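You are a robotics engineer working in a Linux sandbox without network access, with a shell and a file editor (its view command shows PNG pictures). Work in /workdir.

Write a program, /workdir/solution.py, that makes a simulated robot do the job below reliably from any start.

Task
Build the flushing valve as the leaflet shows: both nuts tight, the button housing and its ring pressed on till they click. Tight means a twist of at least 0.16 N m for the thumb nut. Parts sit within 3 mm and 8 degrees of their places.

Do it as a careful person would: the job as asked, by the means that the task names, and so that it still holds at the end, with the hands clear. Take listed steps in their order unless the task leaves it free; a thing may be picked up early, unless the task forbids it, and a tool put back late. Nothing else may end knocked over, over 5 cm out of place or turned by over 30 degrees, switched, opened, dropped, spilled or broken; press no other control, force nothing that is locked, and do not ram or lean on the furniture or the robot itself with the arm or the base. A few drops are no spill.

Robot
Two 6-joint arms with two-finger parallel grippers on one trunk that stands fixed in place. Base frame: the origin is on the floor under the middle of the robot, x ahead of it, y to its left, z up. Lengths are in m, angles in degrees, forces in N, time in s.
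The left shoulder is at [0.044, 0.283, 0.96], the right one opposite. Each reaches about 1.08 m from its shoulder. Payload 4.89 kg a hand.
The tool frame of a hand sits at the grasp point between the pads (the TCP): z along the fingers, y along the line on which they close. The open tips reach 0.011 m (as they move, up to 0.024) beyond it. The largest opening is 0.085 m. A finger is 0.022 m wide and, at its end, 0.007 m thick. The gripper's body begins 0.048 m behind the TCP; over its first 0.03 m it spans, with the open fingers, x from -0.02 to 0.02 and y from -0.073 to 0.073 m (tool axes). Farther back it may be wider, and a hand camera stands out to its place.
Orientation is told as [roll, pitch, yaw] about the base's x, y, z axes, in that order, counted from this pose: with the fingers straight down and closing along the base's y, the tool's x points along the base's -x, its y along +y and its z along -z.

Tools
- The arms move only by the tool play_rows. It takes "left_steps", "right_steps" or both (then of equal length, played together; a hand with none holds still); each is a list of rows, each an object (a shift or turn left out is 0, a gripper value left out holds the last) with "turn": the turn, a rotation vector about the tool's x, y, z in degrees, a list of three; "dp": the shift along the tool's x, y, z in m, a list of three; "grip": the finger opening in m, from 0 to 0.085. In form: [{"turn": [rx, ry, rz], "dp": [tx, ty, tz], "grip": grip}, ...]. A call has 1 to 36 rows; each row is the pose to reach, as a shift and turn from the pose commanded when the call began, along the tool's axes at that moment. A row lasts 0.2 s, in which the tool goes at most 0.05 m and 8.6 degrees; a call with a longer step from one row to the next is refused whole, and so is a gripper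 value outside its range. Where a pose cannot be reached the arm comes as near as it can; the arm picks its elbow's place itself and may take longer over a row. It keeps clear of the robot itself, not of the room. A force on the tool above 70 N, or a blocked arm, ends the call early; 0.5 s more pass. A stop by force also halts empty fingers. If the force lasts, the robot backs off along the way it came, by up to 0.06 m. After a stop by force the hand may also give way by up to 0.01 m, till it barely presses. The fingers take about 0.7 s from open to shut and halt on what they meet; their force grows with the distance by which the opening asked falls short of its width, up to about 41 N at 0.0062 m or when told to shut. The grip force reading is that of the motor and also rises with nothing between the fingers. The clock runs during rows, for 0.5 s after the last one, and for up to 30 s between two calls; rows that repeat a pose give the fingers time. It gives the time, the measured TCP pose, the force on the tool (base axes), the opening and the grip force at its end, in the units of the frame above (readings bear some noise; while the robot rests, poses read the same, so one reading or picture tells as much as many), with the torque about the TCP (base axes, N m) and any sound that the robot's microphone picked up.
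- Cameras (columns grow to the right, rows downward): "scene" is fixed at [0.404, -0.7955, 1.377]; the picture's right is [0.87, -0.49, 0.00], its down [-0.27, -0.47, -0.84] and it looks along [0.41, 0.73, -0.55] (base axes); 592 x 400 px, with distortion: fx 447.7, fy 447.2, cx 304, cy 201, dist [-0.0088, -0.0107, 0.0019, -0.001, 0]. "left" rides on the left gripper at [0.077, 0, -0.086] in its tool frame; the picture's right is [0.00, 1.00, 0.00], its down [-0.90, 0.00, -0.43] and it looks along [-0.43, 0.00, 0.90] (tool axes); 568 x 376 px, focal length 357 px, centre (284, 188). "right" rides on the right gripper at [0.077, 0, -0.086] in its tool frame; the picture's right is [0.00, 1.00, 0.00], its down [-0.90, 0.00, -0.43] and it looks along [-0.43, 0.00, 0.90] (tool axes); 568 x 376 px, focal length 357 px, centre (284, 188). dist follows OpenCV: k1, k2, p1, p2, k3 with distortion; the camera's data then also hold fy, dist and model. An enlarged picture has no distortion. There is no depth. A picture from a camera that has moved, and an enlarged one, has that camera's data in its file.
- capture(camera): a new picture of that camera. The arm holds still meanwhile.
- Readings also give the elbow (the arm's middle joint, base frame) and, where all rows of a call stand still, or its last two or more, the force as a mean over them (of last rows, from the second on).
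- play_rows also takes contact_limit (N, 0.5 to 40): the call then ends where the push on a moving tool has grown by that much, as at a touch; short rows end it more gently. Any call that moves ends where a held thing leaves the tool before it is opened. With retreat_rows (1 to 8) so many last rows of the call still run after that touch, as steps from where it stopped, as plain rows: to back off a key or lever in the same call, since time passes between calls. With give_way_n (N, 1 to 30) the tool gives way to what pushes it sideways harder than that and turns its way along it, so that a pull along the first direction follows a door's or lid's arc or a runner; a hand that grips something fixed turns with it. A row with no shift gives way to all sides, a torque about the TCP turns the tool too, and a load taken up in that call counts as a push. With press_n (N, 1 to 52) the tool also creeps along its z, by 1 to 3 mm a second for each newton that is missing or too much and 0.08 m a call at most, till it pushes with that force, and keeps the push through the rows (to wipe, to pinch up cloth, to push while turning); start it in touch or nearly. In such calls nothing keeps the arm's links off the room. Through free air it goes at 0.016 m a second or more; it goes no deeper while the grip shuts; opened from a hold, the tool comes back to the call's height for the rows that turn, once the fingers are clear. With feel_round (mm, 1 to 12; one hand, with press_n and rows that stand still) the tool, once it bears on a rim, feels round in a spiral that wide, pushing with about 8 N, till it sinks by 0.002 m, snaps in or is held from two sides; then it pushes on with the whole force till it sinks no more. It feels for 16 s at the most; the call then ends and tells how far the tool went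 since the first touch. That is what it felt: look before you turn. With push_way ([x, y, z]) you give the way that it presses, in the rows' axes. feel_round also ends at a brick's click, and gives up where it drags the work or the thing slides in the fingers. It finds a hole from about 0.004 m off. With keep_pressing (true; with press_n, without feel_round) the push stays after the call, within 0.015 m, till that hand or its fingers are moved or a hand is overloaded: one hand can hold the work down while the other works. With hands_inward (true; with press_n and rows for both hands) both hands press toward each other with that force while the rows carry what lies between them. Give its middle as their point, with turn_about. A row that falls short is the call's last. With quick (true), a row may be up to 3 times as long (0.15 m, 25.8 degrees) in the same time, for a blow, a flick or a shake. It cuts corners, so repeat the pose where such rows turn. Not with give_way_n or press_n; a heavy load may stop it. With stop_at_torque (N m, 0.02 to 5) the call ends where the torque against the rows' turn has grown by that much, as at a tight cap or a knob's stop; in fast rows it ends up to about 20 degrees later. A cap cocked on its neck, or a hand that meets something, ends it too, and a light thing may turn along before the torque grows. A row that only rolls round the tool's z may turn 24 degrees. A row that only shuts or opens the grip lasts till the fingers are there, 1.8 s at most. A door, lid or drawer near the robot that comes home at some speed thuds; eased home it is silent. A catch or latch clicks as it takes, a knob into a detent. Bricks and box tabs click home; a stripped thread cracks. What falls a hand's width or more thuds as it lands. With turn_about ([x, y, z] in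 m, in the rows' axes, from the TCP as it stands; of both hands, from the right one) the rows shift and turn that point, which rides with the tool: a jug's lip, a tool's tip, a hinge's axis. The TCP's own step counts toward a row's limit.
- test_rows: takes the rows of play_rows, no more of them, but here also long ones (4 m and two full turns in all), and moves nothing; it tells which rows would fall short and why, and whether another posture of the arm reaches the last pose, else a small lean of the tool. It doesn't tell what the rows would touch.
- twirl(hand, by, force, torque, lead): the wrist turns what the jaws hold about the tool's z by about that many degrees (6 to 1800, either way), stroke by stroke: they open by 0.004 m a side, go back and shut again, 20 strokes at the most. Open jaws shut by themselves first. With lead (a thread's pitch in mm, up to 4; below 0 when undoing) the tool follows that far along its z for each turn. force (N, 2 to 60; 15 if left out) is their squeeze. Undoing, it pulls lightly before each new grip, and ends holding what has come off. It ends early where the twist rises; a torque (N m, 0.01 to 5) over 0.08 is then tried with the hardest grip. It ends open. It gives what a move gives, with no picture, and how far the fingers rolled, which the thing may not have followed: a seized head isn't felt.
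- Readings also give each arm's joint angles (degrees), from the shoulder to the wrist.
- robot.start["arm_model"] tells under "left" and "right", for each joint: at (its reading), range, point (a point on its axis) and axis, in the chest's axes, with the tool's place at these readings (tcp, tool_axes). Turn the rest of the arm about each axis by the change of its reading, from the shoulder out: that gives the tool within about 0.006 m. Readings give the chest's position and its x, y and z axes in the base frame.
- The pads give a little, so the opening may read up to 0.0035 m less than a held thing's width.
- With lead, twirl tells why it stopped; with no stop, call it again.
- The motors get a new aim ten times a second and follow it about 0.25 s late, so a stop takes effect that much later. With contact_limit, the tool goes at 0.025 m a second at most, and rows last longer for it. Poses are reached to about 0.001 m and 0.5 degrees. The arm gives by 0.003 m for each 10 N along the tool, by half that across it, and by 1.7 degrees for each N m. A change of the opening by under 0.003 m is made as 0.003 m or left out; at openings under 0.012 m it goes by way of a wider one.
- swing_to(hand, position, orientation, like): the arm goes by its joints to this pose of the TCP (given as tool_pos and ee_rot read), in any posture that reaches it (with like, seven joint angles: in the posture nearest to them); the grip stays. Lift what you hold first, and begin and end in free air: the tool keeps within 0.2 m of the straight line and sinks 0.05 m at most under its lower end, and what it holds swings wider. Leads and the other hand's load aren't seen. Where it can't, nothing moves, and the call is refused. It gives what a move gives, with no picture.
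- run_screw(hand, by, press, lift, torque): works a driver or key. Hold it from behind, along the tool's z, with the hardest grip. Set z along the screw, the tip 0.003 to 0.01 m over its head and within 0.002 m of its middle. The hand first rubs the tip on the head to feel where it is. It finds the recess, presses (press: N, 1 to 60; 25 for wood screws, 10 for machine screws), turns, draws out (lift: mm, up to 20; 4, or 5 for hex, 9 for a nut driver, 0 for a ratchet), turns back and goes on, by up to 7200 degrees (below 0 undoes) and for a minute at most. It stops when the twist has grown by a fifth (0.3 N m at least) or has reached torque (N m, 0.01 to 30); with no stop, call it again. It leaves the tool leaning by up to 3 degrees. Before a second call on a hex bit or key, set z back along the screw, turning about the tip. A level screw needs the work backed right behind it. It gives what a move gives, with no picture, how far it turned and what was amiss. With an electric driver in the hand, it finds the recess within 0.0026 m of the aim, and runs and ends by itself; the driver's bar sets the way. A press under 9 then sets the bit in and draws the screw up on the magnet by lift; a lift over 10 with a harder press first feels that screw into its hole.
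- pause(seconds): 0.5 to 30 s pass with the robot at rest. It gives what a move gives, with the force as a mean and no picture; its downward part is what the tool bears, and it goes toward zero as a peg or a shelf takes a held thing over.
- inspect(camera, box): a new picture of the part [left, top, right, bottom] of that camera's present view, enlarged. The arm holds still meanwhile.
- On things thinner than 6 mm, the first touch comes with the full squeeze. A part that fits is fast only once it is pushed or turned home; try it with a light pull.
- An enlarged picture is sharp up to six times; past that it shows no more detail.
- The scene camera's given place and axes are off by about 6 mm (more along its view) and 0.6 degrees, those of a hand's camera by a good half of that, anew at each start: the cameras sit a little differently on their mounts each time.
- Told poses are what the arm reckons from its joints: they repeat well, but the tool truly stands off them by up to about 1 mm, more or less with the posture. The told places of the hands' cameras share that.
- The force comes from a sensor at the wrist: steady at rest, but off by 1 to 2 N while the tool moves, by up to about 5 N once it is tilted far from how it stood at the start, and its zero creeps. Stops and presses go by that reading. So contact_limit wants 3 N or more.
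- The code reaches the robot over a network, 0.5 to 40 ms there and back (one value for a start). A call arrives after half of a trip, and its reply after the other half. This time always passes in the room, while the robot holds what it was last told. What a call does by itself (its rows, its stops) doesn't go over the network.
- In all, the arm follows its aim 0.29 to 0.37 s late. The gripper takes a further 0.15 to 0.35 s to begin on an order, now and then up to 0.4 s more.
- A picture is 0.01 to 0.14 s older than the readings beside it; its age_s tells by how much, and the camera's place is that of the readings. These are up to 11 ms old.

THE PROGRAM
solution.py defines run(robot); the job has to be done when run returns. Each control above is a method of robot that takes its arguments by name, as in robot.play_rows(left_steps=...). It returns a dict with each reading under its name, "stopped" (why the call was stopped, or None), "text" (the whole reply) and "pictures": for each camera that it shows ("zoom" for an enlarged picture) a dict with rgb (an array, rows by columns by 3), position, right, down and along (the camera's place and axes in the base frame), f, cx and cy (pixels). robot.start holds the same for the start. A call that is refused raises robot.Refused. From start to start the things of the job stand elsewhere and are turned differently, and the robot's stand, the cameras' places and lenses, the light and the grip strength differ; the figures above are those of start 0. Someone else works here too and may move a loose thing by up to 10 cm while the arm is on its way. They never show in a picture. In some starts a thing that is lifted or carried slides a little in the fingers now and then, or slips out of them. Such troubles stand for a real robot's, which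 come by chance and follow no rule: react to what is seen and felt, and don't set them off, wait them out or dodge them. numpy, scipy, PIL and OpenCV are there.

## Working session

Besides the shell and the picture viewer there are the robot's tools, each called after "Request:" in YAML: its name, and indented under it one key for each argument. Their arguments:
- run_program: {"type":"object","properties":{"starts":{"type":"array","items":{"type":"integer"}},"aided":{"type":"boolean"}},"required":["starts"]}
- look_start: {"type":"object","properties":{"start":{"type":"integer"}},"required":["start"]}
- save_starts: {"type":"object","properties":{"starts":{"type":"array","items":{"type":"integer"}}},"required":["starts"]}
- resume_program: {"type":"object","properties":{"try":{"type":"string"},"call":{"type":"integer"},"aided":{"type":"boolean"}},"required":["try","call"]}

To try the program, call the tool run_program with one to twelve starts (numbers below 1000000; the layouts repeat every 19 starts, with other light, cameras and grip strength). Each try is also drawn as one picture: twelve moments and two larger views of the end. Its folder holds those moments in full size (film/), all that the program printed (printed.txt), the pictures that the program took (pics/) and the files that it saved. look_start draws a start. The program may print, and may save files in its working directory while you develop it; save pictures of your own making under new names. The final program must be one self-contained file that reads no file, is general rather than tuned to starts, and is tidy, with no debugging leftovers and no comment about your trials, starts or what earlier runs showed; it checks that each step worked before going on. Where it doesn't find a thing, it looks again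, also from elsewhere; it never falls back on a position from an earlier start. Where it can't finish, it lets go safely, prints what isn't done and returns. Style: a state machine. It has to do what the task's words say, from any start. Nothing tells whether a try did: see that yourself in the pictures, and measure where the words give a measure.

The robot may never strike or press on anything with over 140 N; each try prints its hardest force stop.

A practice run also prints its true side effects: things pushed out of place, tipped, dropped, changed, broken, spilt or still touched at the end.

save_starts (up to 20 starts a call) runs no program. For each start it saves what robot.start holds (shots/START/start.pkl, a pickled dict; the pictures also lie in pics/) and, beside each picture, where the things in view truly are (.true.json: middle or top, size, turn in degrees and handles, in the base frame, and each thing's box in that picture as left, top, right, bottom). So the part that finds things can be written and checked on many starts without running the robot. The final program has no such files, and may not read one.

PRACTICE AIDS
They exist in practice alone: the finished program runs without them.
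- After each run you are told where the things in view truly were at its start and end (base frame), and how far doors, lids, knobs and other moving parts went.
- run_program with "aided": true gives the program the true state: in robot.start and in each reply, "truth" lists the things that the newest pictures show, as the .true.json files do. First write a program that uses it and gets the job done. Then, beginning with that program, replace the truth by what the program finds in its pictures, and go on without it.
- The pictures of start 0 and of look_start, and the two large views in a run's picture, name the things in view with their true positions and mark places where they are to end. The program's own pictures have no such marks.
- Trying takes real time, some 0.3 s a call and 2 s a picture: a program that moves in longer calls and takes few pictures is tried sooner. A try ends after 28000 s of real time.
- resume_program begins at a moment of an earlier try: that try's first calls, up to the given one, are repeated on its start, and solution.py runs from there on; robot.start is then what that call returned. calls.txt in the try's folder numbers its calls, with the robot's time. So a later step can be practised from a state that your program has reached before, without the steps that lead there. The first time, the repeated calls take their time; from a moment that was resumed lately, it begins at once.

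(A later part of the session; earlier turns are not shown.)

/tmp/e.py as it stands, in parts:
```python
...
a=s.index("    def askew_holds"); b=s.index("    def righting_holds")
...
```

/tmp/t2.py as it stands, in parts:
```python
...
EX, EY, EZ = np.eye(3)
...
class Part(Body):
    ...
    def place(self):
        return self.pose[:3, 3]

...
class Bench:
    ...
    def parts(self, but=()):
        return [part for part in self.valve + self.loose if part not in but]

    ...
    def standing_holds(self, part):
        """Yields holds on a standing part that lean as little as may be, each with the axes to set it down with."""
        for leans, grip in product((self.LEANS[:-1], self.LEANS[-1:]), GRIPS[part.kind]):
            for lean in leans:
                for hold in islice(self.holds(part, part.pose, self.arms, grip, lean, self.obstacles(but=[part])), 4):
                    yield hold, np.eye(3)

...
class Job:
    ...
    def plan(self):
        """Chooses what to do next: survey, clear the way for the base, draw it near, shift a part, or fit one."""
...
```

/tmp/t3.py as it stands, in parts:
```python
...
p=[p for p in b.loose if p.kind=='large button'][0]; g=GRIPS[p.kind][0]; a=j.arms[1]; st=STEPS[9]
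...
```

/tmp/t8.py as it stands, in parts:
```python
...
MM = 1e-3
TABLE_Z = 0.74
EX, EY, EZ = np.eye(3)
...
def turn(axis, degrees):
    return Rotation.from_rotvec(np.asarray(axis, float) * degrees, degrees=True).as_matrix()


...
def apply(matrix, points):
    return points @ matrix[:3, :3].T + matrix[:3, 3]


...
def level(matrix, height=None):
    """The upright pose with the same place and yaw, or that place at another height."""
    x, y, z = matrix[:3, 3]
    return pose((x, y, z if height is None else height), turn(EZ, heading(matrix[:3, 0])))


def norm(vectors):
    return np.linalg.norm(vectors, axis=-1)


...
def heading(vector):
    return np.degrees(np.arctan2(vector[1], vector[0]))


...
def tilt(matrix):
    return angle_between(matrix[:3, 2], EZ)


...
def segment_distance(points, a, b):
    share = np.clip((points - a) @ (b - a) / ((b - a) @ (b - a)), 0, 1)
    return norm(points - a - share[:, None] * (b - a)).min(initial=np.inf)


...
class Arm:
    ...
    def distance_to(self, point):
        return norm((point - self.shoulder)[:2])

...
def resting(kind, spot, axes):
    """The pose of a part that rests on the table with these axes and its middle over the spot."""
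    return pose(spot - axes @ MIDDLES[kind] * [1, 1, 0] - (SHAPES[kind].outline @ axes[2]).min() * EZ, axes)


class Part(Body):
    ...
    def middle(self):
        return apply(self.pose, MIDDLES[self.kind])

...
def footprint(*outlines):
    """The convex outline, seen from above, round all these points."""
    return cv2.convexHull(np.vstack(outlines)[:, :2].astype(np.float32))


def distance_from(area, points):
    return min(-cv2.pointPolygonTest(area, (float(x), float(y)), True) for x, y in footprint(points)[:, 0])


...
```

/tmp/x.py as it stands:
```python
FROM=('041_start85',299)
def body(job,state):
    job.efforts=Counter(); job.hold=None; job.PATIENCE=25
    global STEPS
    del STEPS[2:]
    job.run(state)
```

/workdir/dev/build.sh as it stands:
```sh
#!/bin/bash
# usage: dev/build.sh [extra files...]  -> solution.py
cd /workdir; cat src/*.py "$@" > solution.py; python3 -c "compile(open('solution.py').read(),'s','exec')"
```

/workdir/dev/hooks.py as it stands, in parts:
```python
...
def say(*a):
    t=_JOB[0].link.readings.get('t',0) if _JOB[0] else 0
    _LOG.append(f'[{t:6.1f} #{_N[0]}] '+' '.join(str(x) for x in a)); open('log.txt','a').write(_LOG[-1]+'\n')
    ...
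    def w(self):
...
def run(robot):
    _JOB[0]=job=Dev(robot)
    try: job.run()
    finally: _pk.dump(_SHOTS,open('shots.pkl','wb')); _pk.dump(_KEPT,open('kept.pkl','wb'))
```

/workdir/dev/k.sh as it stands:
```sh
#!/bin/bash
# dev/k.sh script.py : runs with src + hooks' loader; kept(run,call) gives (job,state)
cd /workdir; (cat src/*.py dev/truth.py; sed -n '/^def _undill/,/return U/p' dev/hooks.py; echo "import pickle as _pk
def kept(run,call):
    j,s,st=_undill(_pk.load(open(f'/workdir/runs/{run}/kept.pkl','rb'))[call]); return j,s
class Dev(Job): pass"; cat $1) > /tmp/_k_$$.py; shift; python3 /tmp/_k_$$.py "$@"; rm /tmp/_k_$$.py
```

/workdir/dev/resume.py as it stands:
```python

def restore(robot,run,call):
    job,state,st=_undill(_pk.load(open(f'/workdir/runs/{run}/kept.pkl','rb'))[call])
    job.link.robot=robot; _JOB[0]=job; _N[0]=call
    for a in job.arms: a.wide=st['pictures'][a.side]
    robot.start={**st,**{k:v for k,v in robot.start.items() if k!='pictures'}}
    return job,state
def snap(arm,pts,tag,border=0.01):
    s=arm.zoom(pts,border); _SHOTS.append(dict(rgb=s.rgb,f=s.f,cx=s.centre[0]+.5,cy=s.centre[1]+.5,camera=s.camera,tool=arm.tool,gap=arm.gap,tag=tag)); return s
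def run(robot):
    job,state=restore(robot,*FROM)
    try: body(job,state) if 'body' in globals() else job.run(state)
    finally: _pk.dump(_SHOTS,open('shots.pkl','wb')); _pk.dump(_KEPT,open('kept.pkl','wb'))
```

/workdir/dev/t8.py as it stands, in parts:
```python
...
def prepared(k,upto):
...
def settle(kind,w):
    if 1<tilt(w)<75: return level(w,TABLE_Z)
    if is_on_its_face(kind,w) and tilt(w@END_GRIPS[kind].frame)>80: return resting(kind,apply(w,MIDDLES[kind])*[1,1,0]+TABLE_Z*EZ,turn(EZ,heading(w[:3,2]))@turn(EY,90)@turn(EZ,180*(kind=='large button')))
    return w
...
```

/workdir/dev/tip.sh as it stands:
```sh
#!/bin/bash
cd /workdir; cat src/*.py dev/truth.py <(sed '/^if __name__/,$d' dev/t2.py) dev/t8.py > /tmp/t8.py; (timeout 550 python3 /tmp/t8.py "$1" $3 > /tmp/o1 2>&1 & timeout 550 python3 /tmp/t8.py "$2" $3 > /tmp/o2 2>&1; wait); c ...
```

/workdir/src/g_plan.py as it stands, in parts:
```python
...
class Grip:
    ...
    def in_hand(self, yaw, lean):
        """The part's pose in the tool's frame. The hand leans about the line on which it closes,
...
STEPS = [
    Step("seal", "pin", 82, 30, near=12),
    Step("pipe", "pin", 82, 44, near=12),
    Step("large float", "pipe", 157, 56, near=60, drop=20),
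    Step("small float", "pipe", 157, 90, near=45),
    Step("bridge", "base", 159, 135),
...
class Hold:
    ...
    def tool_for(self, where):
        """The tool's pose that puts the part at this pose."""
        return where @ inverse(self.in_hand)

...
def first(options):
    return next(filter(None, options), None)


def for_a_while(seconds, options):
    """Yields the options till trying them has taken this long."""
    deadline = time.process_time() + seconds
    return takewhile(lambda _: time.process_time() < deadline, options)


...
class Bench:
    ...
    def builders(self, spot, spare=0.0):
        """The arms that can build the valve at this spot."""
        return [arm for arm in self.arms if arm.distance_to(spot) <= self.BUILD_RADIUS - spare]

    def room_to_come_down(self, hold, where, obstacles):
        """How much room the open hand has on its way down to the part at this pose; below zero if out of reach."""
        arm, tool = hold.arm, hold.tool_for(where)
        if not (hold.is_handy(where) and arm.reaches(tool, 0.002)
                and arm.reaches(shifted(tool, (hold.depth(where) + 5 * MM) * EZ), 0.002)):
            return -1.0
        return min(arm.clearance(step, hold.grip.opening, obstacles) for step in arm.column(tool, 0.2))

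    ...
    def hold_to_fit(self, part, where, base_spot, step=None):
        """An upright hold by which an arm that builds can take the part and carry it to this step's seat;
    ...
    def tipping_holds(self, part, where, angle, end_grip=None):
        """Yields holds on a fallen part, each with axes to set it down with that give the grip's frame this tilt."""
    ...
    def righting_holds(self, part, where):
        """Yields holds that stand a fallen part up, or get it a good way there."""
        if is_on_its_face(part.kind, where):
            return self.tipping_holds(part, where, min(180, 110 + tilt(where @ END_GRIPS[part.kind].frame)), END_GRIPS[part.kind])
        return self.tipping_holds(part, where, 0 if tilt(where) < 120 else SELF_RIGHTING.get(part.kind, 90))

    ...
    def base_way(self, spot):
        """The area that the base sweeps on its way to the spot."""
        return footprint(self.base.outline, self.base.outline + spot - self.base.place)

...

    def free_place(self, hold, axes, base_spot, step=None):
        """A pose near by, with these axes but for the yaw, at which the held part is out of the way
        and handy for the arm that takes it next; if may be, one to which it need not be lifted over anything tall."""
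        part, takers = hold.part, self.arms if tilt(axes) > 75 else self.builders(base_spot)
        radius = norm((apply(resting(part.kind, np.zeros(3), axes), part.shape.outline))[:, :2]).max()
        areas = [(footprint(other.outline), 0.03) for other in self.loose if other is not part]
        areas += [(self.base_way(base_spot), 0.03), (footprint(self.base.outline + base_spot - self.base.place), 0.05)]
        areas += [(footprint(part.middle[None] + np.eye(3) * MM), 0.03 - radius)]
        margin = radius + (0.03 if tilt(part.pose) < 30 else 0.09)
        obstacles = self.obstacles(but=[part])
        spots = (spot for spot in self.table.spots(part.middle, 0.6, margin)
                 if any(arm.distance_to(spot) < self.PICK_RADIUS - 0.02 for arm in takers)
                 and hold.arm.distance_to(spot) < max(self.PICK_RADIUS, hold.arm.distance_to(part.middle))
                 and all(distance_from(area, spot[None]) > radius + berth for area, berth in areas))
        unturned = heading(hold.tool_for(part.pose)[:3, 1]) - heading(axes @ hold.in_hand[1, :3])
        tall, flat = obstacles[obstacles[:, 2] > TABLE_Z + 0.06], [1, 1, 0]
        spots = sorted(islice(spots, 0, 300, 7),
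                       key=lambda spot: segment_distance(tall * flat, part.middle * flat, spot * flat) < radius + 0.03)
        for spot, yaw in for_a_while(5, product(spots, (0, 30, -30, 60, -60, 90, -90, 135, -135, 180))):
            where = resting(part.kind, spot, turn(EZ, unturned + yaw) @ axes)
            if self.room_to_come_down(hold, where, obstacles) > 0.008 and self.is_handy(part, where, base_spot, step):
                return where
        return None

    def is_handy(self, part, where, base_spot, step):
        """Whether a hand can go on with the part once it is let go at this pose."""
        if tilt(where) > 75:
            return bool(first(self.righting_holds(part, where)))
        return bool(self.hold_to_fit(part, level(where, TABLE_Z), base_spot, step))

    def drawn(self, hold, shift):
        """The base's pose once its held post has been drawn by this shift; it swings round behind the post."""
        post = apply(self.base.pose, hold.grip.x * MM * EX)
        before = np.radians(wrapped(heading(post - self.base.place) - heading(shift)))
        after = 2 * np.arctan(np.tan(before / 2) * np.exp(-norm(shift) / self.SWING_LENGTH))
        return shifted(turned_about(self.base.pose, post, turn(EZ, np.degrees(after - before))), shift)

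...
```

```bash
cd /workdir; grep -v "    fit.*sup 0.[0-4]" runs/043_start85/log.txt | cut -c1-200 | sed -n 12,150p | grep -v "fit[0-9]* pipe sup 0.[5-7]"
```

```text
[ 470.5 #341]   SETBACK the pipe is not where it was
[ 470.5 #341] RECOVER pipe left
[ 474.7 #343] PLAN 
[ 474.7 #343]     -> SURVEY None [0.944 0.263] 0.0s
[ 474.7 #343] SURVEY 
[ 486.1 #348]     fit11 ? sup 0.89 c 0.88 d [ 0.1 -0.   0.1] r [-0.2  0.1 30. ] at [ 839.8 -176.4  740.9]
[ 504.0 #363]     fit19 pipe sup 0.85 c 0.68 d [-1.4  6.9  0.6] r [-0.3  0.2 -5.5] at [1030.4  108.1  762.3]
[ 504.0 #363]     fit20 pipe sup 0.88 c 0.75 d [-1.2 -1.7 -8.6] r [12.  -0.   0.1] at [1029.3  108.1  763.7]
[ 504.0 #363]     fit22 pipe sup 0.89 c 0.77 d [  0.4  -1.8 -10.5] r [12.  0. -0.] at [1029.7  108.1  763.2]
[ 527.8 #381]     found [('pipe', array([1030.,  108.,  763.]), 93)]
[ 527.8 #381] PLAN 
[ 527.8 #381]     -> PICK ('pipe', 'left', 135) [0.882 0.169] 0.3s
[ 527.8 #381] PICK pipe left
[ 542.0 #387]     fit24 pipe sup 0.89 c 0.78 d [ 6.2 -4.7  0.3] r [ 0.3 -0.3  7.8] at [1029.9  108.4  763.5]
[ 542.0 #387]     fit25 pipe sup 0.89 c 0.78 d [-0.  -1.7 -9.9] r [12. -0. -0.] at [1029.9  108.4  763.7]
[ 545.8 #390]     fit27 pipe sup 0.86 c 0.59 d [ 0.1  0.5 -0.2] r [-0.6  0.4 -0.1] at [1030.   109.   762.9]
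[ 550.6 #394]     grip 42.0 of 42 force 57.0
[ 552.0 #395]     grip 42.0 of 42 force 57.1
[ 552.0 #395] SET_DOWN pipe left
[ 556.1 #397]     grip 42.0 of 42 force 56.9
[ 561.8 #399]     play_rows {'contact_limit': 4} stopped= the force on the tool changed by as much as was asked; the commanded p [] F [0.6, 0.3, 0.1] T [0.0, 0.08, 0.03] z [0.8888, 0.1776, 0.7693]  ga
[ 565.7 #402] PLAN 
[ 565.7 #402]     -> SURVEY ('pipe', 'left', 135) [0.882 0.169] 0.0s
[ 565.7 #402] SURVEY 
[ 578.2 #408]     fit29 ? sup 0.88 c 0.86 d [ 0.  -0.1  0.2] r [-0.2  0.  30.1] at [ 839.8 -176.5  741. ]
[ 578.2 #410]     fit36 pipe sup 0.81 c 0.64 d [-0.5 -0.2  5.1] r [-2.5 -1.7 -0.2] at [ 824.5 -166.6  843.6]
[ 578.2 #410]     fit37 pipe sup 0.86 c 0.76 d [ -0.1 -12.1   3. ] r [10.8  2.2 -0.2] at [ 824.4 -166.5  844.6]
[ 578.2 #410]     fit39 pipe sup 0.87 c 0.77 d [ -0.  -12.3   2.2] r [10.6  0.6 11.9] at [ 824.4 -166.5  844.6]
[ 593.0 #420]     fit41 pipe sup 0.80 c 0.58 d [ -25.  -108.8   -2.1] r [   0.    -0.3 -176.1] at [894.6 180.7 759.5]
[ 593.0 #420]     fit42 pipe sup 0.80 c 0.58 d [ 0.  -0.  -0.1] r [-0.  0. -0.] at [894.6 180.6 759.4]
[ 593.0 #420]     fit43 pipe sup 0.80 c 0.59 d [  0.   -2.  -12.1] r [12.9  4.8 -0.8] at [894.6 180.6 759.5]
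[ 597.8 #424]     fit45 pipe sup 0.83 c 0.67 d [ -25.7 -108.1    0. ] r [   0.    -0.4 -176.1] at [893.9 181.4 761.7]
[ 597.8 #424]     fit46 pipe sup 0.84 c 0.71 d [ -0.6  -2.2 -10.4] r [12.1 -0.   0. ] at [893.3 181.2 763.5]
[ 622.9 #442]     found [('pipe', array([893., 181., 763.]), 93)]
[ 622.9 #442] PLAN 
[ 622.9 #442]     -> PICK ('pipe', 'left', 102) [0.86  0.174] 0.5s
[ 622.9 #442] PICK pipe left
[ 633.7 #447]     fit48 pipe sup 0.89 c 0.76 d [ 8.  -0.5  1.3] r [-1.7  0.4  7.7] at [893.8 182.7 764.5]
[ 633.7 #447]     fit49 pipe sup 0.90 c 0.77 d [ -0.   -2.4 -11.9] r [14.2 11.3 -2.3] at [893.8 182.7 764.6]
[ 633.7 #447]     fit50 pipe sup 0.80 c 0.51 d [ 46.6 215.7 -16.2] r [ 2.9 -0.6 -0.2] at [941.2 402.3 747.9]
[ 637.5 #450]     fit51 pipe sup 0.81 c 0.56 d [ 0.1 -1.1 -2.3] r [ 0.1 -0.  -0.2] at [893.7 182.3 763.9]
[ 639.7 #452]     grip 30.0 of 30 force 57.9
[ 641.1 #453]     grip 30.0 of 30 force 57.4
[ 641.1 #453] SET_DOWN pipe left
[ 643.8 #455]     grip 30.0 of 30 force 57.5
[ 643.8 #456]     in hand change [-0.46 -0.37 -1.15] [ 0.  -1.4  0. ] bias [-0.  0.  0.]
[ 652.4 #460] PLAN 
[ 652.4 #460]     -> SURVEY ('pipe', 'left', 103) [0.86  0.174] 0.0s
[ 652.4 #460] SURVEY 
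[ 662.5 #465]     fit53 ? sup 0.90 c 0.89 d [-0.2  0.1  0.4] r [-0.1 -0.  30. ] at [ 839.7 -176.4  741.2]
[ 683.4 #482]     fit75 pipe sup 0.81 c 0.63 d [ -26.5 -115.4    0.4] r [-1.000e-01 -7.000e-01 -1.752e+02] at [858.1 174.1 762.1]
[ 683.4 #482]     fit76 pipe sup 0.82 c 0.79 d [-4.9 -1.8  1.4] r [12.1 -0.   0. ] at [853.3 174.4 775.6]
[ 683.4 #482]     fit78 pipe sup 0.82 c 0.79 d [  0.1  -2.  -12.4] r [12.8  4.8 -0.8] at [853.4 174.4 775.3]
[ 707.1 #500]     found [('pipe', array([853., 174., 776.]), 93)]
[ 707.1 #500] PLAN 
[ 707.1 #500]     -> PICK ('pipe', 'left', 102) [0.861 0.144] 0.8s
[ 707.1 #500] PICK pipe left
[ 718.5 #505]     fit84 pipe sup 0.87 c 0.72 d [  0.   -2.  -11.5] r [13.8 11.4 -2.2] at [858.  175.6 765.2]
[ 718.5 #505]     fit86 pipe sup 0.87 c 0.71 d [  0.   -2.4 -12.1] r [12.1 -0.   0. ] at [858.  175.6 765.2]
[ 725.5 #510]     grip 29.5 of 30 force 57.1
[ 726.9 #511]     grip 29.5 of 30 force 57.8
[ 726.9 #511] SET_DOWN pipe left
[ 729.6 #513]     grip 29.5 of 30 force 57.2
[ 729.6 #514]     fit90 pipe sup 0.80 c 0.58 d [ -1.9  -8.9 -26.8] r [23.8 -3.8 -0.1] at [859.6 141.1 803.4]
[ 729.6 #514]     in hand change [-2.62 -0.36 -0.74] [ 0.  -0.9 -0. ] bias [-0. -0.  0.]
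[ 738.1 #518] PLAN 
[ 738.1 #518]     -> SURVEY ('pipe', 'left', 102) [0.861 0.144] 0.0s
[ 738.1 #518] SURVEY 
[ 748.2 #523]     fit91 ? sup 0.89 c 0.87 d [-0. -0.  0.] r [-0.2  0.1 30. ] at [ 839.7 -176.4  740.8]
[ 767.4 #540]     fit113 pipe sup 0.82 c 0.66 d [ -25.  -108.4    0.8] r [-1.00e-01 -6.00e-01 -1.75e+02] at [854.7 146.1 762.5]
[ 767.4 #540]     fit114 pipe sup 0.85 c 0.73 d [-0.9 -2.2 -9.7] r [12.1 -0.   0. ] at [853.8 145.9 765. ]
[ 767.4 #540]     fit116 pipe sup 0.83 c 0.69 d [  0.4  -1.9 -13.2] r [12.  0. -0.] at [854.2 146.  763.9]
[ 793.4 #558]     found [('pipe', array([854., 146., 763.]), 93)]
[ 793.4 #558] PLAN 
[ 793.4 #558]     -> PICK ('pipe', 'left', 102) [0.861 0.114] 0.7s
[ 793.4 #558] PICK pipe left
[ 804.3 #563]     fit118 pipe sup 0.87 c 0.70 d [ 8.  -2.1 -0.5] r [-0.8  0.2  7.9] at [854.8 146.  762.7]
[ 804.3 #563]     fit119 pipe sup 0.95 c 0.92 d [-0.3 -0.8 -9.7] r [12.9 11.5 -2.5] at [854.5 147.4 765.1]
[ 810.5 #568]     grip 29.3 of 30 force 58.0
[ 812.0 #569]     grip 29.3 of 30 force 57.7
[ 812.0 #569] SET_DOWN pipe left
[ 814.6 #571]     grip 29.3 of 30 force 57.4
[ 814.6 #572]     in hand change [-1.    0.11 -5.51] [ 0.5 -4.7 -0.1] bias [-0. -0.  0.]
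[ 819.0 #573]     play_rows {'contact_limit': 4} stopped= the force on the tool changed by as much as was asked; the commanded p [] F [0.4, -0.4, -0.9] T [0.09, 0.08, 0.01] z [0.8706, 0.1745, 0.7858] 
[ 819.0 #573]     grip 29.3 of 30 force 57.7
[ 819.0 #574]     fit124 pipe sup 0.80 c 0.54 d [ -1.2  -6.5 -32.1] r [27.3 -4.9  0.2] at [860.7 114.  764.4]
[ 819.0 #574]     in hand change [-1.16 -0.46  3.89] [-0.5  2.7  0. ] bias [-0. -0.  0.]
[ 824.0 #577] PLAN 
[ 824.0 #577]     -> SURVEY ('pipe', 'left', 103) [0.861 0.114] 0.0s
[ 824.0 #577] SURVEY 
[ 834.3 #582]     fit125 ? sup 0.86 c 0.84 d [-0.1 -0.2  0.4] r [-0.2  0.  30. ] at [ 839.6 -176.6  741.2]
```

View /workdir/runs/043_start85/film.png

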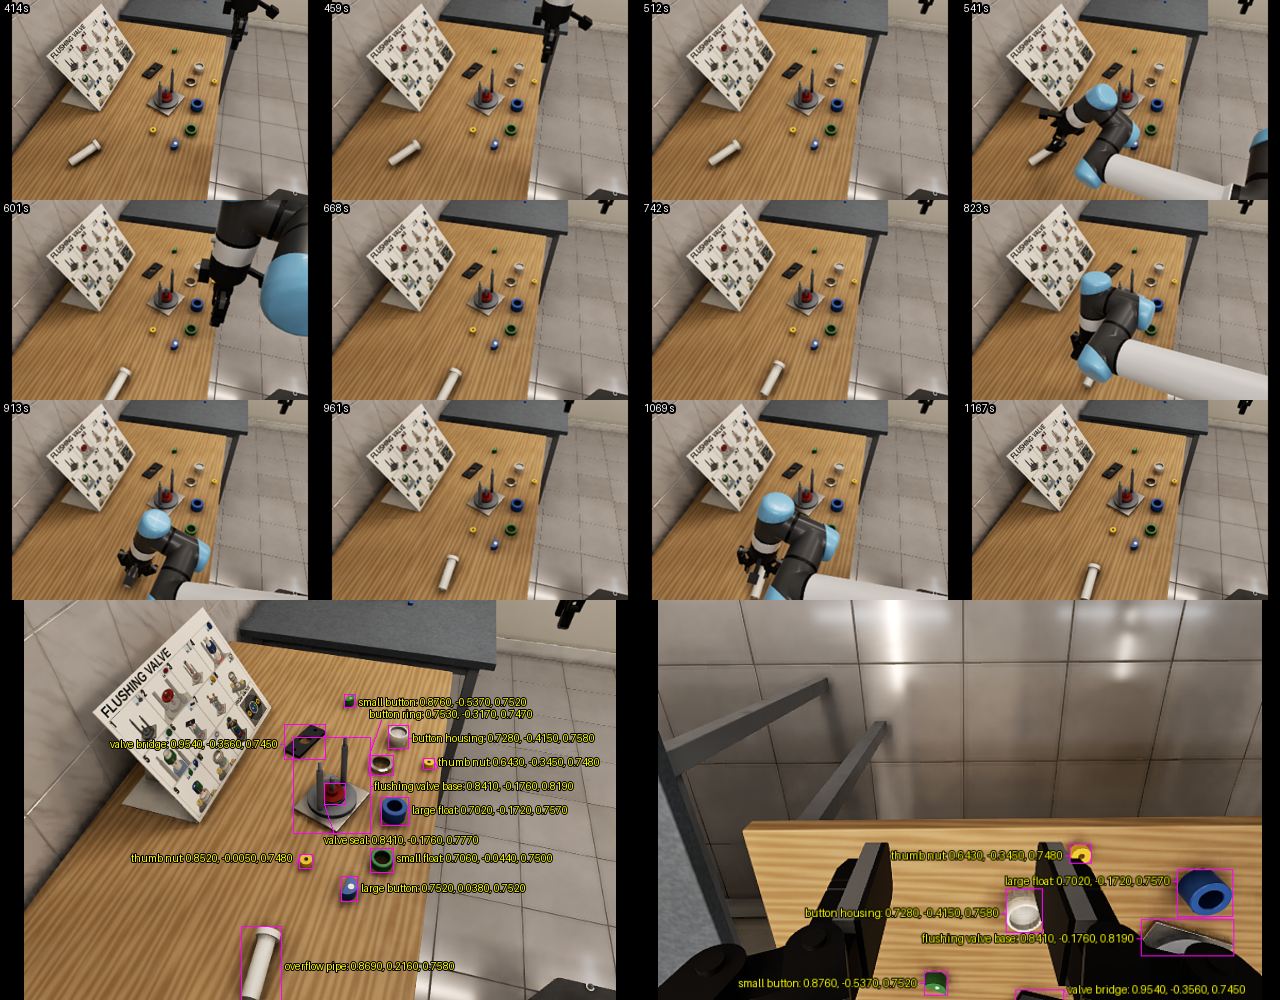

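```bash
cd /workdir && cat > /tmp/b.py <<'EOF'
j,s=kept('043_start85',442); b=j.bench
pipe=[p for p in b.loose if p.kind=='pipe'][0]
print(np.round(pipe.pose,3), [a.side for a in b.builders(j.base_spot)])
t=time.time(); H=list(islice(b.righting_holds(pipe,pipe.pose),30)); print(len(H),time.time()-t)
for h,axes in H[:6]:
    t=time.time(); w=b.free_place(h,axes,j.base_spot,j.step); print(h.arm.side,np.round(h.tool_for(pipe.pose)[:3,2],2),w if w is None else np.round(w[:3,3],3),time.time()-t)
t=time.time(); H=list(islice(b.tipping_holds(pipe,pipe.pose,90),30)); print(len(H),time.time()-t)
for d in (442,500,558):
    j,s=kept('043_start85',d); print(np.round(j.set_down_at,3))
EOF
dev/k.sh /tmp/b.py
```

```text
[[-0.011 -0.981  0.192  0.893]
 [-0.055  0.192  0.98   0.181]
 [-0.998  0.    -0.056  0.763]
 [ 0.     0.     0.     1.   ]] ['right']
20 0.3774292469024658
left [ 0.1  -0.63 -0.77] None 0.008100748062133789
left [-0.11 -0.59 -0.8 ] None 0.006872892379760742
left [ 0.1  -0.63 -0.77] None 0.007579803466796875
left [-0.11 -0.59 -0.8 ] None 0.007029056549072266
left [-0.01 -0.85 -0.53] None 0.006636142730712891
left [-0.16 -0.82 -0.55] None 0.0066280364990234375
30 0.2502288818359375
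[[-0.255 -0.951  0.177  0.86 ]
 [ 0.046  0.171  0.984  0.174]
 [-0.966  0.259  0.     0.761]
 [ 0.     0.     0.     1.   ]]
[[-0.255 -0.953  0.161  0.861]
 [ 0.042  0.155  0.987  0.144]
 [-0.966  0.259 -0.     0.761]
 [ 0.     0.     0.     1.   ]]
[[-0.256 -0.954  0.158  0.861]
 [ 0.041  0.152  0.987  0.114]
 [-0.966  0.259  0.     0.761]
 [ 0.     0.     0.     1.   ]]
```

```bash
cd /workdir && cat > /tmp/e.py <<'EOF'
from ed import *
s=open('/workdir/src/g_plan.py').read()
a=s.index("    def free_place"); b=s.index("    def drawn(self")
new='''    def free_place(self, hold, axes, base_spot, step=None):
        """A pose near by, with these axes but for the yaw, at which the held part is out of the way and handy
        for an arm that builds. A fallen part may go anywhere if it can't be stood up there at once."""
        part = hold.part
        if tilt(axes) > 75:
            return next((where for where in self.places(hold, axes, base_spot, self.arms)
                         if first(self.righting_holds(part, where))), None)
        handy = (where for where in self.places(hold, axes, base_spot, self.builders(base_spot))
                 if self.hold_to_fit(part, level(where, TABLE_Z), base_spot, step))
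        return next(chain(handy, self.places(hold, axes, base_spot, self.arms) if tilt(part.pose) > 30 else ()), None)

    def places(self, hold, axes, base_spot, takers):
        """Yields the free poses that these arms reach, those first to which the part need not be lifted over anything tall."""
        part = hold.part
        radius = norm((apply(resting(part.kind, np.zeros(3), axes), part.shape.outline))[:, :2]).max()
        areas = [(footprint(other.outline), 0.03) for other in self.loose if other is not part]
        areas += [(self.base_way(base_spot), 0.03), (footprint(self.base.outline + base_spot - self.base.place), 0.05)]
        areas += [(footprint(part.middle[None] + np.eye(3) * MM), 0.03 - radius)]
        margin = radius + (0.03 if tilt(part.pose) < 30 else 0.09)
        obstacles = self.obstacles(but=[part])
        spots = (spot for spot in self.table.spots(part.middle, 0.6, margin)
                 if any(arm.distance_to(spot) < self.PICK_RADIUS - 0.02 for arm in takers)
                 and hold.arm.distance_to(spot) < max(self.PICK_RADIUS, hold.arm.distance_to(part.middle))
                 and all(distance_from(area, spot[None]) > radius + berth for area, berth in areas))
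        unturned = heading(hold.tool_for(part.pose)[:3, 1]) - heading(axes @ hold.in_hand[1, :3])
        tall, flat = obstacles[obstacles[:, 2] > TABLE_Z + 0.06], [1, 1, 0]
        spots = sorted(islice(spots, 0, 300, 7),
                       key=lambda spot: segment_distance(tall * flat, part.middle * flat, spot * flat) < radius + 0.03)
        for spot, yaw in for_a_while(5, product(spots, (0, 30, -30, 60, -60, 90, -90, 135, -135, 180))):
            where = resting(part.kind, spot, turn(EZ, unturned + yaw) @ axes)
            if self.room_to_come_down(hold, where, obstacles) > 0.008:
                yield where

'''
open('/workdir/src/g_plan.py','w').write(s[:a]+new+s[b:])
EOF
PYTHONPATH=dev python3 /tmp/e.py; dev/k.sh /tmp/b.py | head -12; grep -n "is_handy" src/*.py; cat dev/t8.py | head -40
```

```text
[[-0.011 -0.981  0.192  0.893]
 [-0.055  0.192  0.98   0.181]
 [-0.998  0.    -0.056  0.763]
 [ 0.     0.     0.     1.   ]] ['right']
20 0.28700780868530273
left [ 0.1  -0.63 -0.77] [0.87 0.23 0.74] 0.0294497013092041
left [-0.11 -0.59 -0.8 ] [0.87 0.23 0.74] 0.02907729148864746
left [ 0.1  -0.63 -0.77] [0.87 0.23 0.74] 0.02948451042175293
left [-0.11 -0.59 -0.8 ] [0.87 0.23 0.74] 0.028835535049438477
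left [-0.01 -0.85 -0.53] [0.87 0.23 0.74] 0.0290985107421875
left [-0.16 -0.82 -0.55] [0.87 0.23 0.74] 0.027672767639160156
30 0.23395633697509766
src/g_plan.py:146:    def is_handy(self, where):
src/g_plan.py:238:        if not (hold.is_handy(where) and arm.reaches(tool, 0.002)
src/g_plan.py:251:        for hold in sorted((hold.keep_off_table(where) for hold in holds if hold.is_handy(where)), key=strain):
src/g_plan.py:287:                if (hold.is_handy(there) and apply(tool, box_corners(PALM_BOXES))[:, 2].min() > TABLE_Z + 6 * MM
# tipped parts: plan from a state in which the step's part lies near the valve
def prepared(k,upto):
    j=Job(FakeRobot(k)); b=j.bench
    P=layout(k); b.base=[p for p in P if p.kind=='base'][0]; b.loose=[p for p in P if p.kind!='base']; b.table=BoxTable(P); j.surveyed=True
    for a in j.arms: a.calibrated_from=0.5
    while True:
        st=j.plan(); h=j.hold
        if st is State.DRAW_BASE: b.move_valve(b.drawn(h,b.post_shift(h,j.base_spot)))
        elif j.set_down_at is not None: h.part.pose=j.set_down_at
        else:
            yield j
            seat,_=b.way_in(h,j.step); h.part.pose=seat; j.count_as_fitted(h.part)
            if len(b.fitted)==len(STEPS): return
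import copy
def settle(kind,w):
    if 1<tilt(w)<75: return level(w,TABLE_Z)
    if is_on_its_face(kind,w) and tilt(w@END_GRIPS[kind].frame)>80: return resting(kind,apply(w,MIDDLES[kind])*[1,1,0]+TABLE_Z*EZ,turn(EZ,heading(w[:3,2]))@turn(EY,90)@turn(EZ,180*(kind=='large button')))
    return w
def trial(j0,angle,rng):
    j=copy.copy(j0); b=j.bench=copy.copy(j0.bench); b.loose=[Part(p.kind,p.pose) for p in b.loose]; b.fitted=[Part(p.kind,p.pose) for p in b.fitted]; b.base=Part('base',b.base.pose); b.loose0=b.loose[:]
    part=b.loose[j0.bench.loose.index(j0.hold.part)]
    for _ in range(200):
        part.pose=resting(part.kind,b.base.place+rng.uniform(0.07 if RMAX<0.2 else 0.2,RMAX)*direction(rng.uniform(0,360)),turn(EZ,rng.uniform(0,360))@turn(EY,angle))
        if all(distance_from(footprint(o.outline),part.outline)>0.004 and distance_from(footprint(part.outline),o.outline)>0.004 for o in b.parts(but=[part])) and 0.62<part.middle[0]<1.06 and abs(part.middle[1])<0.6: break
    b.loose=[p for p in b.loose if p is part or p.kind!=part.kind]
    log=[str(np.round(b.base.place[:2],2))+str(np.round((part.middle-b.base.place)[:2],2))]; t0=time.time()
    lean=lambda h,w:int(round(angle_between(h.tool_for(w)[:3,2],-EZ)*np.sign(h.tool_for(w)[2,0])))
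    try:
        for _ in range(9):
            st=j.plan(); h=j.hold
            if st is State.DRAW_BASE: b.move_valve(b.drawn(h,b.post_shift(h,j.base_spot))); log.append('DRAG'); continue
            if j.set_down_at is None: log.append('OK'); break
            p=h.part; w=j.set_down_at
            log.append(f'{"" if p is part else p.kind}{h.arm.side[0]}({lean(h,p.pose)}>{lean(h,w)}) t{tilt(w):.0f}'); p.pose=settle(p.kind,w)
    except Setback as e: log.append('FAIL')
    return ' '.join(log)+f' {time.time()-t0:.0f}s'
if __name__=='__main__':
    RMAX=float(sys.argv[2])
    for k in eval(sys.argv[1]):
        rng=np.random.default_rng(k)
```

```bash
cd /workdir && dev/build.sh dev/truth.py dev/hooks.py dev/resume.py /tmp/x.py; sed -i "s/FROM=.*/FROM=('043_start85',442)/" /tmp/x.py; dev/build.sh dev/truth.py dev/hooks.py dev/resume.py /tmp/x.py; time dev/tip.sh '[1,9,12]' '[3,10,15]' 0.45
```

```text
105
small button 90: [1] [ 0.81 -0.16][0.22 0.12] FAIL 0s
seal 180: [10] [ 0.71 -0.13][0.12 0.42] l(-44>64) t72 FAIL 1s
small button -90: [15] [0.82 0.14][ 0.23 -0.1 ] FAIL 0s
/tmp/o1:0
/tmp/o2:0
1s
2s
2s
real	0m39.024s
user	1m13.492s
sys	0m0.864s
```

```bash
cd /workdir && sed -n 40,60p dev/t8.py; cat > /tmp/dbg.py <<'EOF'
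RMAX=0.45
for j0 in prepared(10,0):
    b=j0.bench; part=j0.hold.part
    print([(p.kind,np.round(p.place[:2],2)) for p in b.parts()])
    part.pose=resting('seal',np.array([0.83,0.29,TABLE_Z]),turn(EY,180))
    for _ in range(3):
        try: st=j0.plan()
        except Setback as e: print(e); break
        print(st,j0.hold.arm.side,j0.set_down_at is not None and np.round(j0.set_down_at[:3,3],3))
        if j0.set_down_at is None: break
        j0.hold.part.pose=settle('seal',j0.set_down_at)
    H=list(b.standing_holds(part)); print(len(H),[ (h.arm.side,len(list(b.places(h,a,j0.base_spot,b.builders(j0.base_spot))))) for h,a in H])
    break
EOF
cat src/*.py dev/truth.py <(sed '/^if __name__/,$d' dev/t2.py) <(sed '/^if __name__/,$d' dev/t8.py) /tmp/dbg.py > /tmp/q.py; python3 /tmp/q.py; grep -n "def spots" -A16 src/f_survey.py; grep -n "class BoxTable" -A12 dev/t2.py
```

```text
        rng=np.random.default_rng(k)
        for j in prepared(k,0):
            for angle in TIPPED[j.step.kind]: print(f'{j.step.kind} {angle}: [{k}]',trial(j,angle,rng),flush=True)
[('base', array([ 0.71, -0.13])), ('seal', array([ 0.81, -0.23])), ('pipe', array([ 0.82, -0.02])), ('large float', array([0.71, 0.14])), ('small float', array([0.78, 0.08])), ('bridge', array([ 0.88, -0.09])), ('large button', array([0.68, 0.06])), ('small button', array([ 0.91, -0.19])), ('nut', array([ 0.86, -0.17])), ('nut', array([ 0.73, -0.39])), ('housing', array([ 0.79, -0.46])), ('ring', array([ 0.75, -0.3 ]))]
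State.PICK left [0.8   0.29  0.767]
no hand gets at what is needed next
20 [('left', 0), ('left', 0), ('left', 0), ('left', 0), ('left', 0), ('left', 0), ('left', 0), ('left', 0), ('left', 0), ('left', 0), ('left', 0), ('left', 0), ('left', 0), ('left', 0), ('left', 0), ('left', 0), ('left', 0), ('left', 0), ('left', 0), ('left', 0)]
189:    def spots(self, near, within, margin):
190-        """Spots with this much of the table round them, the nearest first."""
191-        spots = self.GRID[::3, ::3][self.room[::3, ::3] > margin]
192-        distances = norm((spots - near)[:, :2])
193-        return list(spots[np.argsort(distances)][:(distances < within).sum()])
```

Request:
resume_program:
  try: "043_start85"
  call: 442

```text
start 85: the program crashed; ended at 623 s after 0 calls; force stops 0; side effects: none; picture: runs/044_start85/film.png
truly, at the start (base frame, m): flushing valve base middle [0.862, -0.182, 0.819], turned 79.0 degrees; valve seal middle [0.728, 0.146, 0.747], turned -68.0 degrees; overflow pipe middle [1.015, 0.043, 0.796], turned -30.0 degrees; large float middle [0.702, -0.172, 0.757], turned -133.0 degrees; small float middle [0.706, -0.044, 0.75], turned 17.0 degrees; valve bridge middle [0.954, -0.356, 0.745], turned 70.0 degrees; large button middle [0.752, 0.038, 0.752], turned -8.0 degrees; small button middle [0.876, -0.537, 0.752], turned 151.0 degrees; thumb nut middle [0.852, -0.005, 0.748], turned 78.0 degrees; thumb nut middle [0.643, -0.345, 0.748], turned -154.0 degrees; button housing middle [0.728, -0.415, 0.758], turned -107.0 degrees; button ring middle [0.753, -0.317, 0.747], turned 137.0 degrees
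truly, at the end (base frame, m): flushing valve base middle [0.841, -0.176, 0.819], turned 69.0 degrees; valve seal middle [0.841, -0.176, 0.777], turned -81.0 degrees; overflow pipe middle [0.905, 0.237, 0.758], turned -12.0 degrees; large float middle [0.702, -0.172, 0.757], turned -133.0 degrees; small float middle [0.706, -0.044, 0.75], turned 17.0 degrees; valve bridge middle [0.954, -0.356, 0.745], turned 70.0 degrees; large button middle [0.752, 0.038, 0.752], turned -8.0 degrees; small button middle [0.876, -0.537, 0.752], turned 151.0 degrees; thumb nut middle [0.852, -0.005, 0.748], turned 78.0 degrees; thumb nut middle [0.643, -0.345, 0.748], turned -154.0 degrees; button housing middle [0.728, -0.415, 0.758], turned -107.0 degrees; button ring middle [0.753, -0.317, 0.747], turned 137.0 degrees
Traceback (most recent call last):
  File "solution.py", line 2153, in run
    try: body(job,state) if 'body' in globals() else job.run(state)
         ~~~~^^^^^^^^^^^
  File "solution.py", line 2160, in body
    job.run(state)
    ~~~~~~~^^^^^^^
  File "solution.py", line 1493, in run
    state = getattr(self, state.name.lower())()
  File "solution.py", line 2093, in w
    t0=_time.process_time(); r=getattr(super(Dev,self),name)()
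                               ~~~~~~~~~~~~~~~~~~~~~~~~~~~~~^^
  File "solution.py", line 1819, in pick
    arm, part = hold.arm, hold.part
                ^^^^^^^^
AttributeError: 'NoneType' object has no attribute 'arm'
```

```bash
cd /workdir && cat > /tmp/x.py <<'EOF'
FROM=('043_start85',442)
def body(job,state):
    job.efforts=Counter(); job.hold=None; job.PATIENCE=20
    del STEPS[2:]
    job.run()
EOF
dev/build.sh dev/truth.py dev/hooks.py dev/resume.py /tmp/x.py
```

```text
(no output)
```

Request:
resume_program:
  try: "043_start85"
  call: 442

```text
start 85: the program ran to its end; ended at 738 s after 76 calls; force stops 0; side effects: none; picture: runs/045_start85/film.png
truly, at the start (base frame, m): flushing valve base middle [0.862, -0.182, 0.819], turned 79.0 degrees; valve seal middle [0.728, 0.146, 0.747], turned -68.0 degrees; overflow pipe middle [1.015, 0.043, 0.796], turned -30.0 degrees; large float middle [0.702, -0.172, 0.757], turned -133.0 degrees; small float middle [0.706, -0.044, 0.75], turned 17.0 degrees; valve bridge middle [0.954, -0.356, 0.745], turned 70.0 degrees; large button middle [0.752, 0.038, 0.752], turned -8.0 degrees; small button middle [0.876, -0.537, 0.752], turned 151.0 degrees; thumb nut middle [0.852, -0.005, 0.748], turned 78.0 degrees; thumb nut middle [0.643, -0.345, 0.748], turned -154.0 degrees; button housing middle [0.728, -0.415, 0.758], turned -107.0 degrees; button ring middle [0.753, -0.317, 0.747], turned 137.0 degrees
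truly, at the end (base frame, m): flushing valve base middle [0.841, -0.176, 0.819], turned 69.0 degrees; valve seal middle [0.841, -0.176, 0.777], turned -81.0 degrees; overflow pipe middle [0.84, -0.176, 0.84], turned -6.0 degrees; large float middle [0.702, -0.172, 0.757], turned -133.0 degrees; small float middle [0.706, -0.044, 0.75], turned 17.0 degrees; valve bridge middle [0.954, -0.356, 0.745], turned 70.0 degrees; large button middle [0.752, 0.038, 0.752], turned -8.0 degrees; small button middle [0.876, -0.537, 0.752], turned 151.0 degrees; thumb nut middle [0.852, -0.005, 0.748], turned 78.0 degrees; thumb nut middle [0.643, -0.345, 0.748], turned -154.0 degrees; button housing middle [0.728, -0.415, 0.758], turned -107.0 degrees; button ring middle [0.753, -0.317, 0.747], turned 137.0 degrees
```

```bash
cd /workdir && cat > /tmp/x.py <<'EOF'
FROM=('041_start75',502)
def body(job,state):
    job.efforts=Counter(); job.hold=None; job.PATIENCE=30
    say('jams',job.jams)
    job.run()
EOF
dev/build.sh dev/truth.py dev/hooks.py dev/resume.py /tmp/x.py
```

```text
(no output)
```

Request:
resume_program:
  try: "041_start75"
  call: 502

```text
start 75: the program ran to its end; ended at 1636 s after 454 calls; force stops 0; side effects: none; picture: runs/046_start75/film.png
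truly, at the start (base frame, m): flushing valve base middle [0.914, -0.045, 0.819], turned 9.0 degrees; valve seal middle [0.684, 0.057, 0.747], turned 136.0 degrees; overflow pipe middle [0.766, 0.078, 0.796], turned 91.0 degrees; large float middle [0.906, 0.13, 0.757], turned -67.0 degrees; small float middle [0.771, -0.002, 0.75], turned -55.0 degrees; valve bridge middle [0.916, -0.338, 0.745], turned 89.0 degrees; large button middle [0.813, -0.329, 0.752], turned 128.0 degrees; small button middle [0.709, -0.112, 0.752], turned 42.0 degrees; thumb nut middle [0.877, -0.435, 0.748], turned -170.0 degrees; thumb nut middle [0.821, -0.242, 0.748], turned 166.0 degrees; button housing middle [0.69, -0.26, 0.758], turned 69.0 degrees; button ring middle [0.675, -0.439, 0.747], turned -41.0 degrees
truly, at the end (base frame, m): flushing valve base middle [0.842, -0.161, 0.819], turned 40.0 degrees; valve seal middle [0.843, -0.161, 0.777], turned 99.0 degrees; overflow pipe middle [0.842, -0.161, 0.84], turned 83.0 degrees; large float middle [0.842, -0.161, 0.813], turned -72.0 degrees; small float middle [0.842, -0.161, 0.84], turned -52.0 degrees; valve bridge middle [0.843, -0.161, 0.88], turned -140.0 degrees; large button middle [0.838, -0.165, 0.923], turned 40.0 degrees; small button middle [0.853, -0.153, 0.923], turned 40.0 degrees; thumb nut middle [0.808, -0.189, 0.893], turned -169.0 degrees; thumb nut middle [0.877, -0.132, 0.893], turned 81.0 degrees; button housing middle [0.843, -0.161, 0.903], turned 114.0 degrees; button ring middle [0.843, -0.161, 0.919], turned 88.0 degrees
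pick: the small button is not in the fingers
check: the small button is not in its place
aim: the right arm was stopped: stopped in row 16 (right hand): the held thing left the tool; the commanded pose is now the measured one
```

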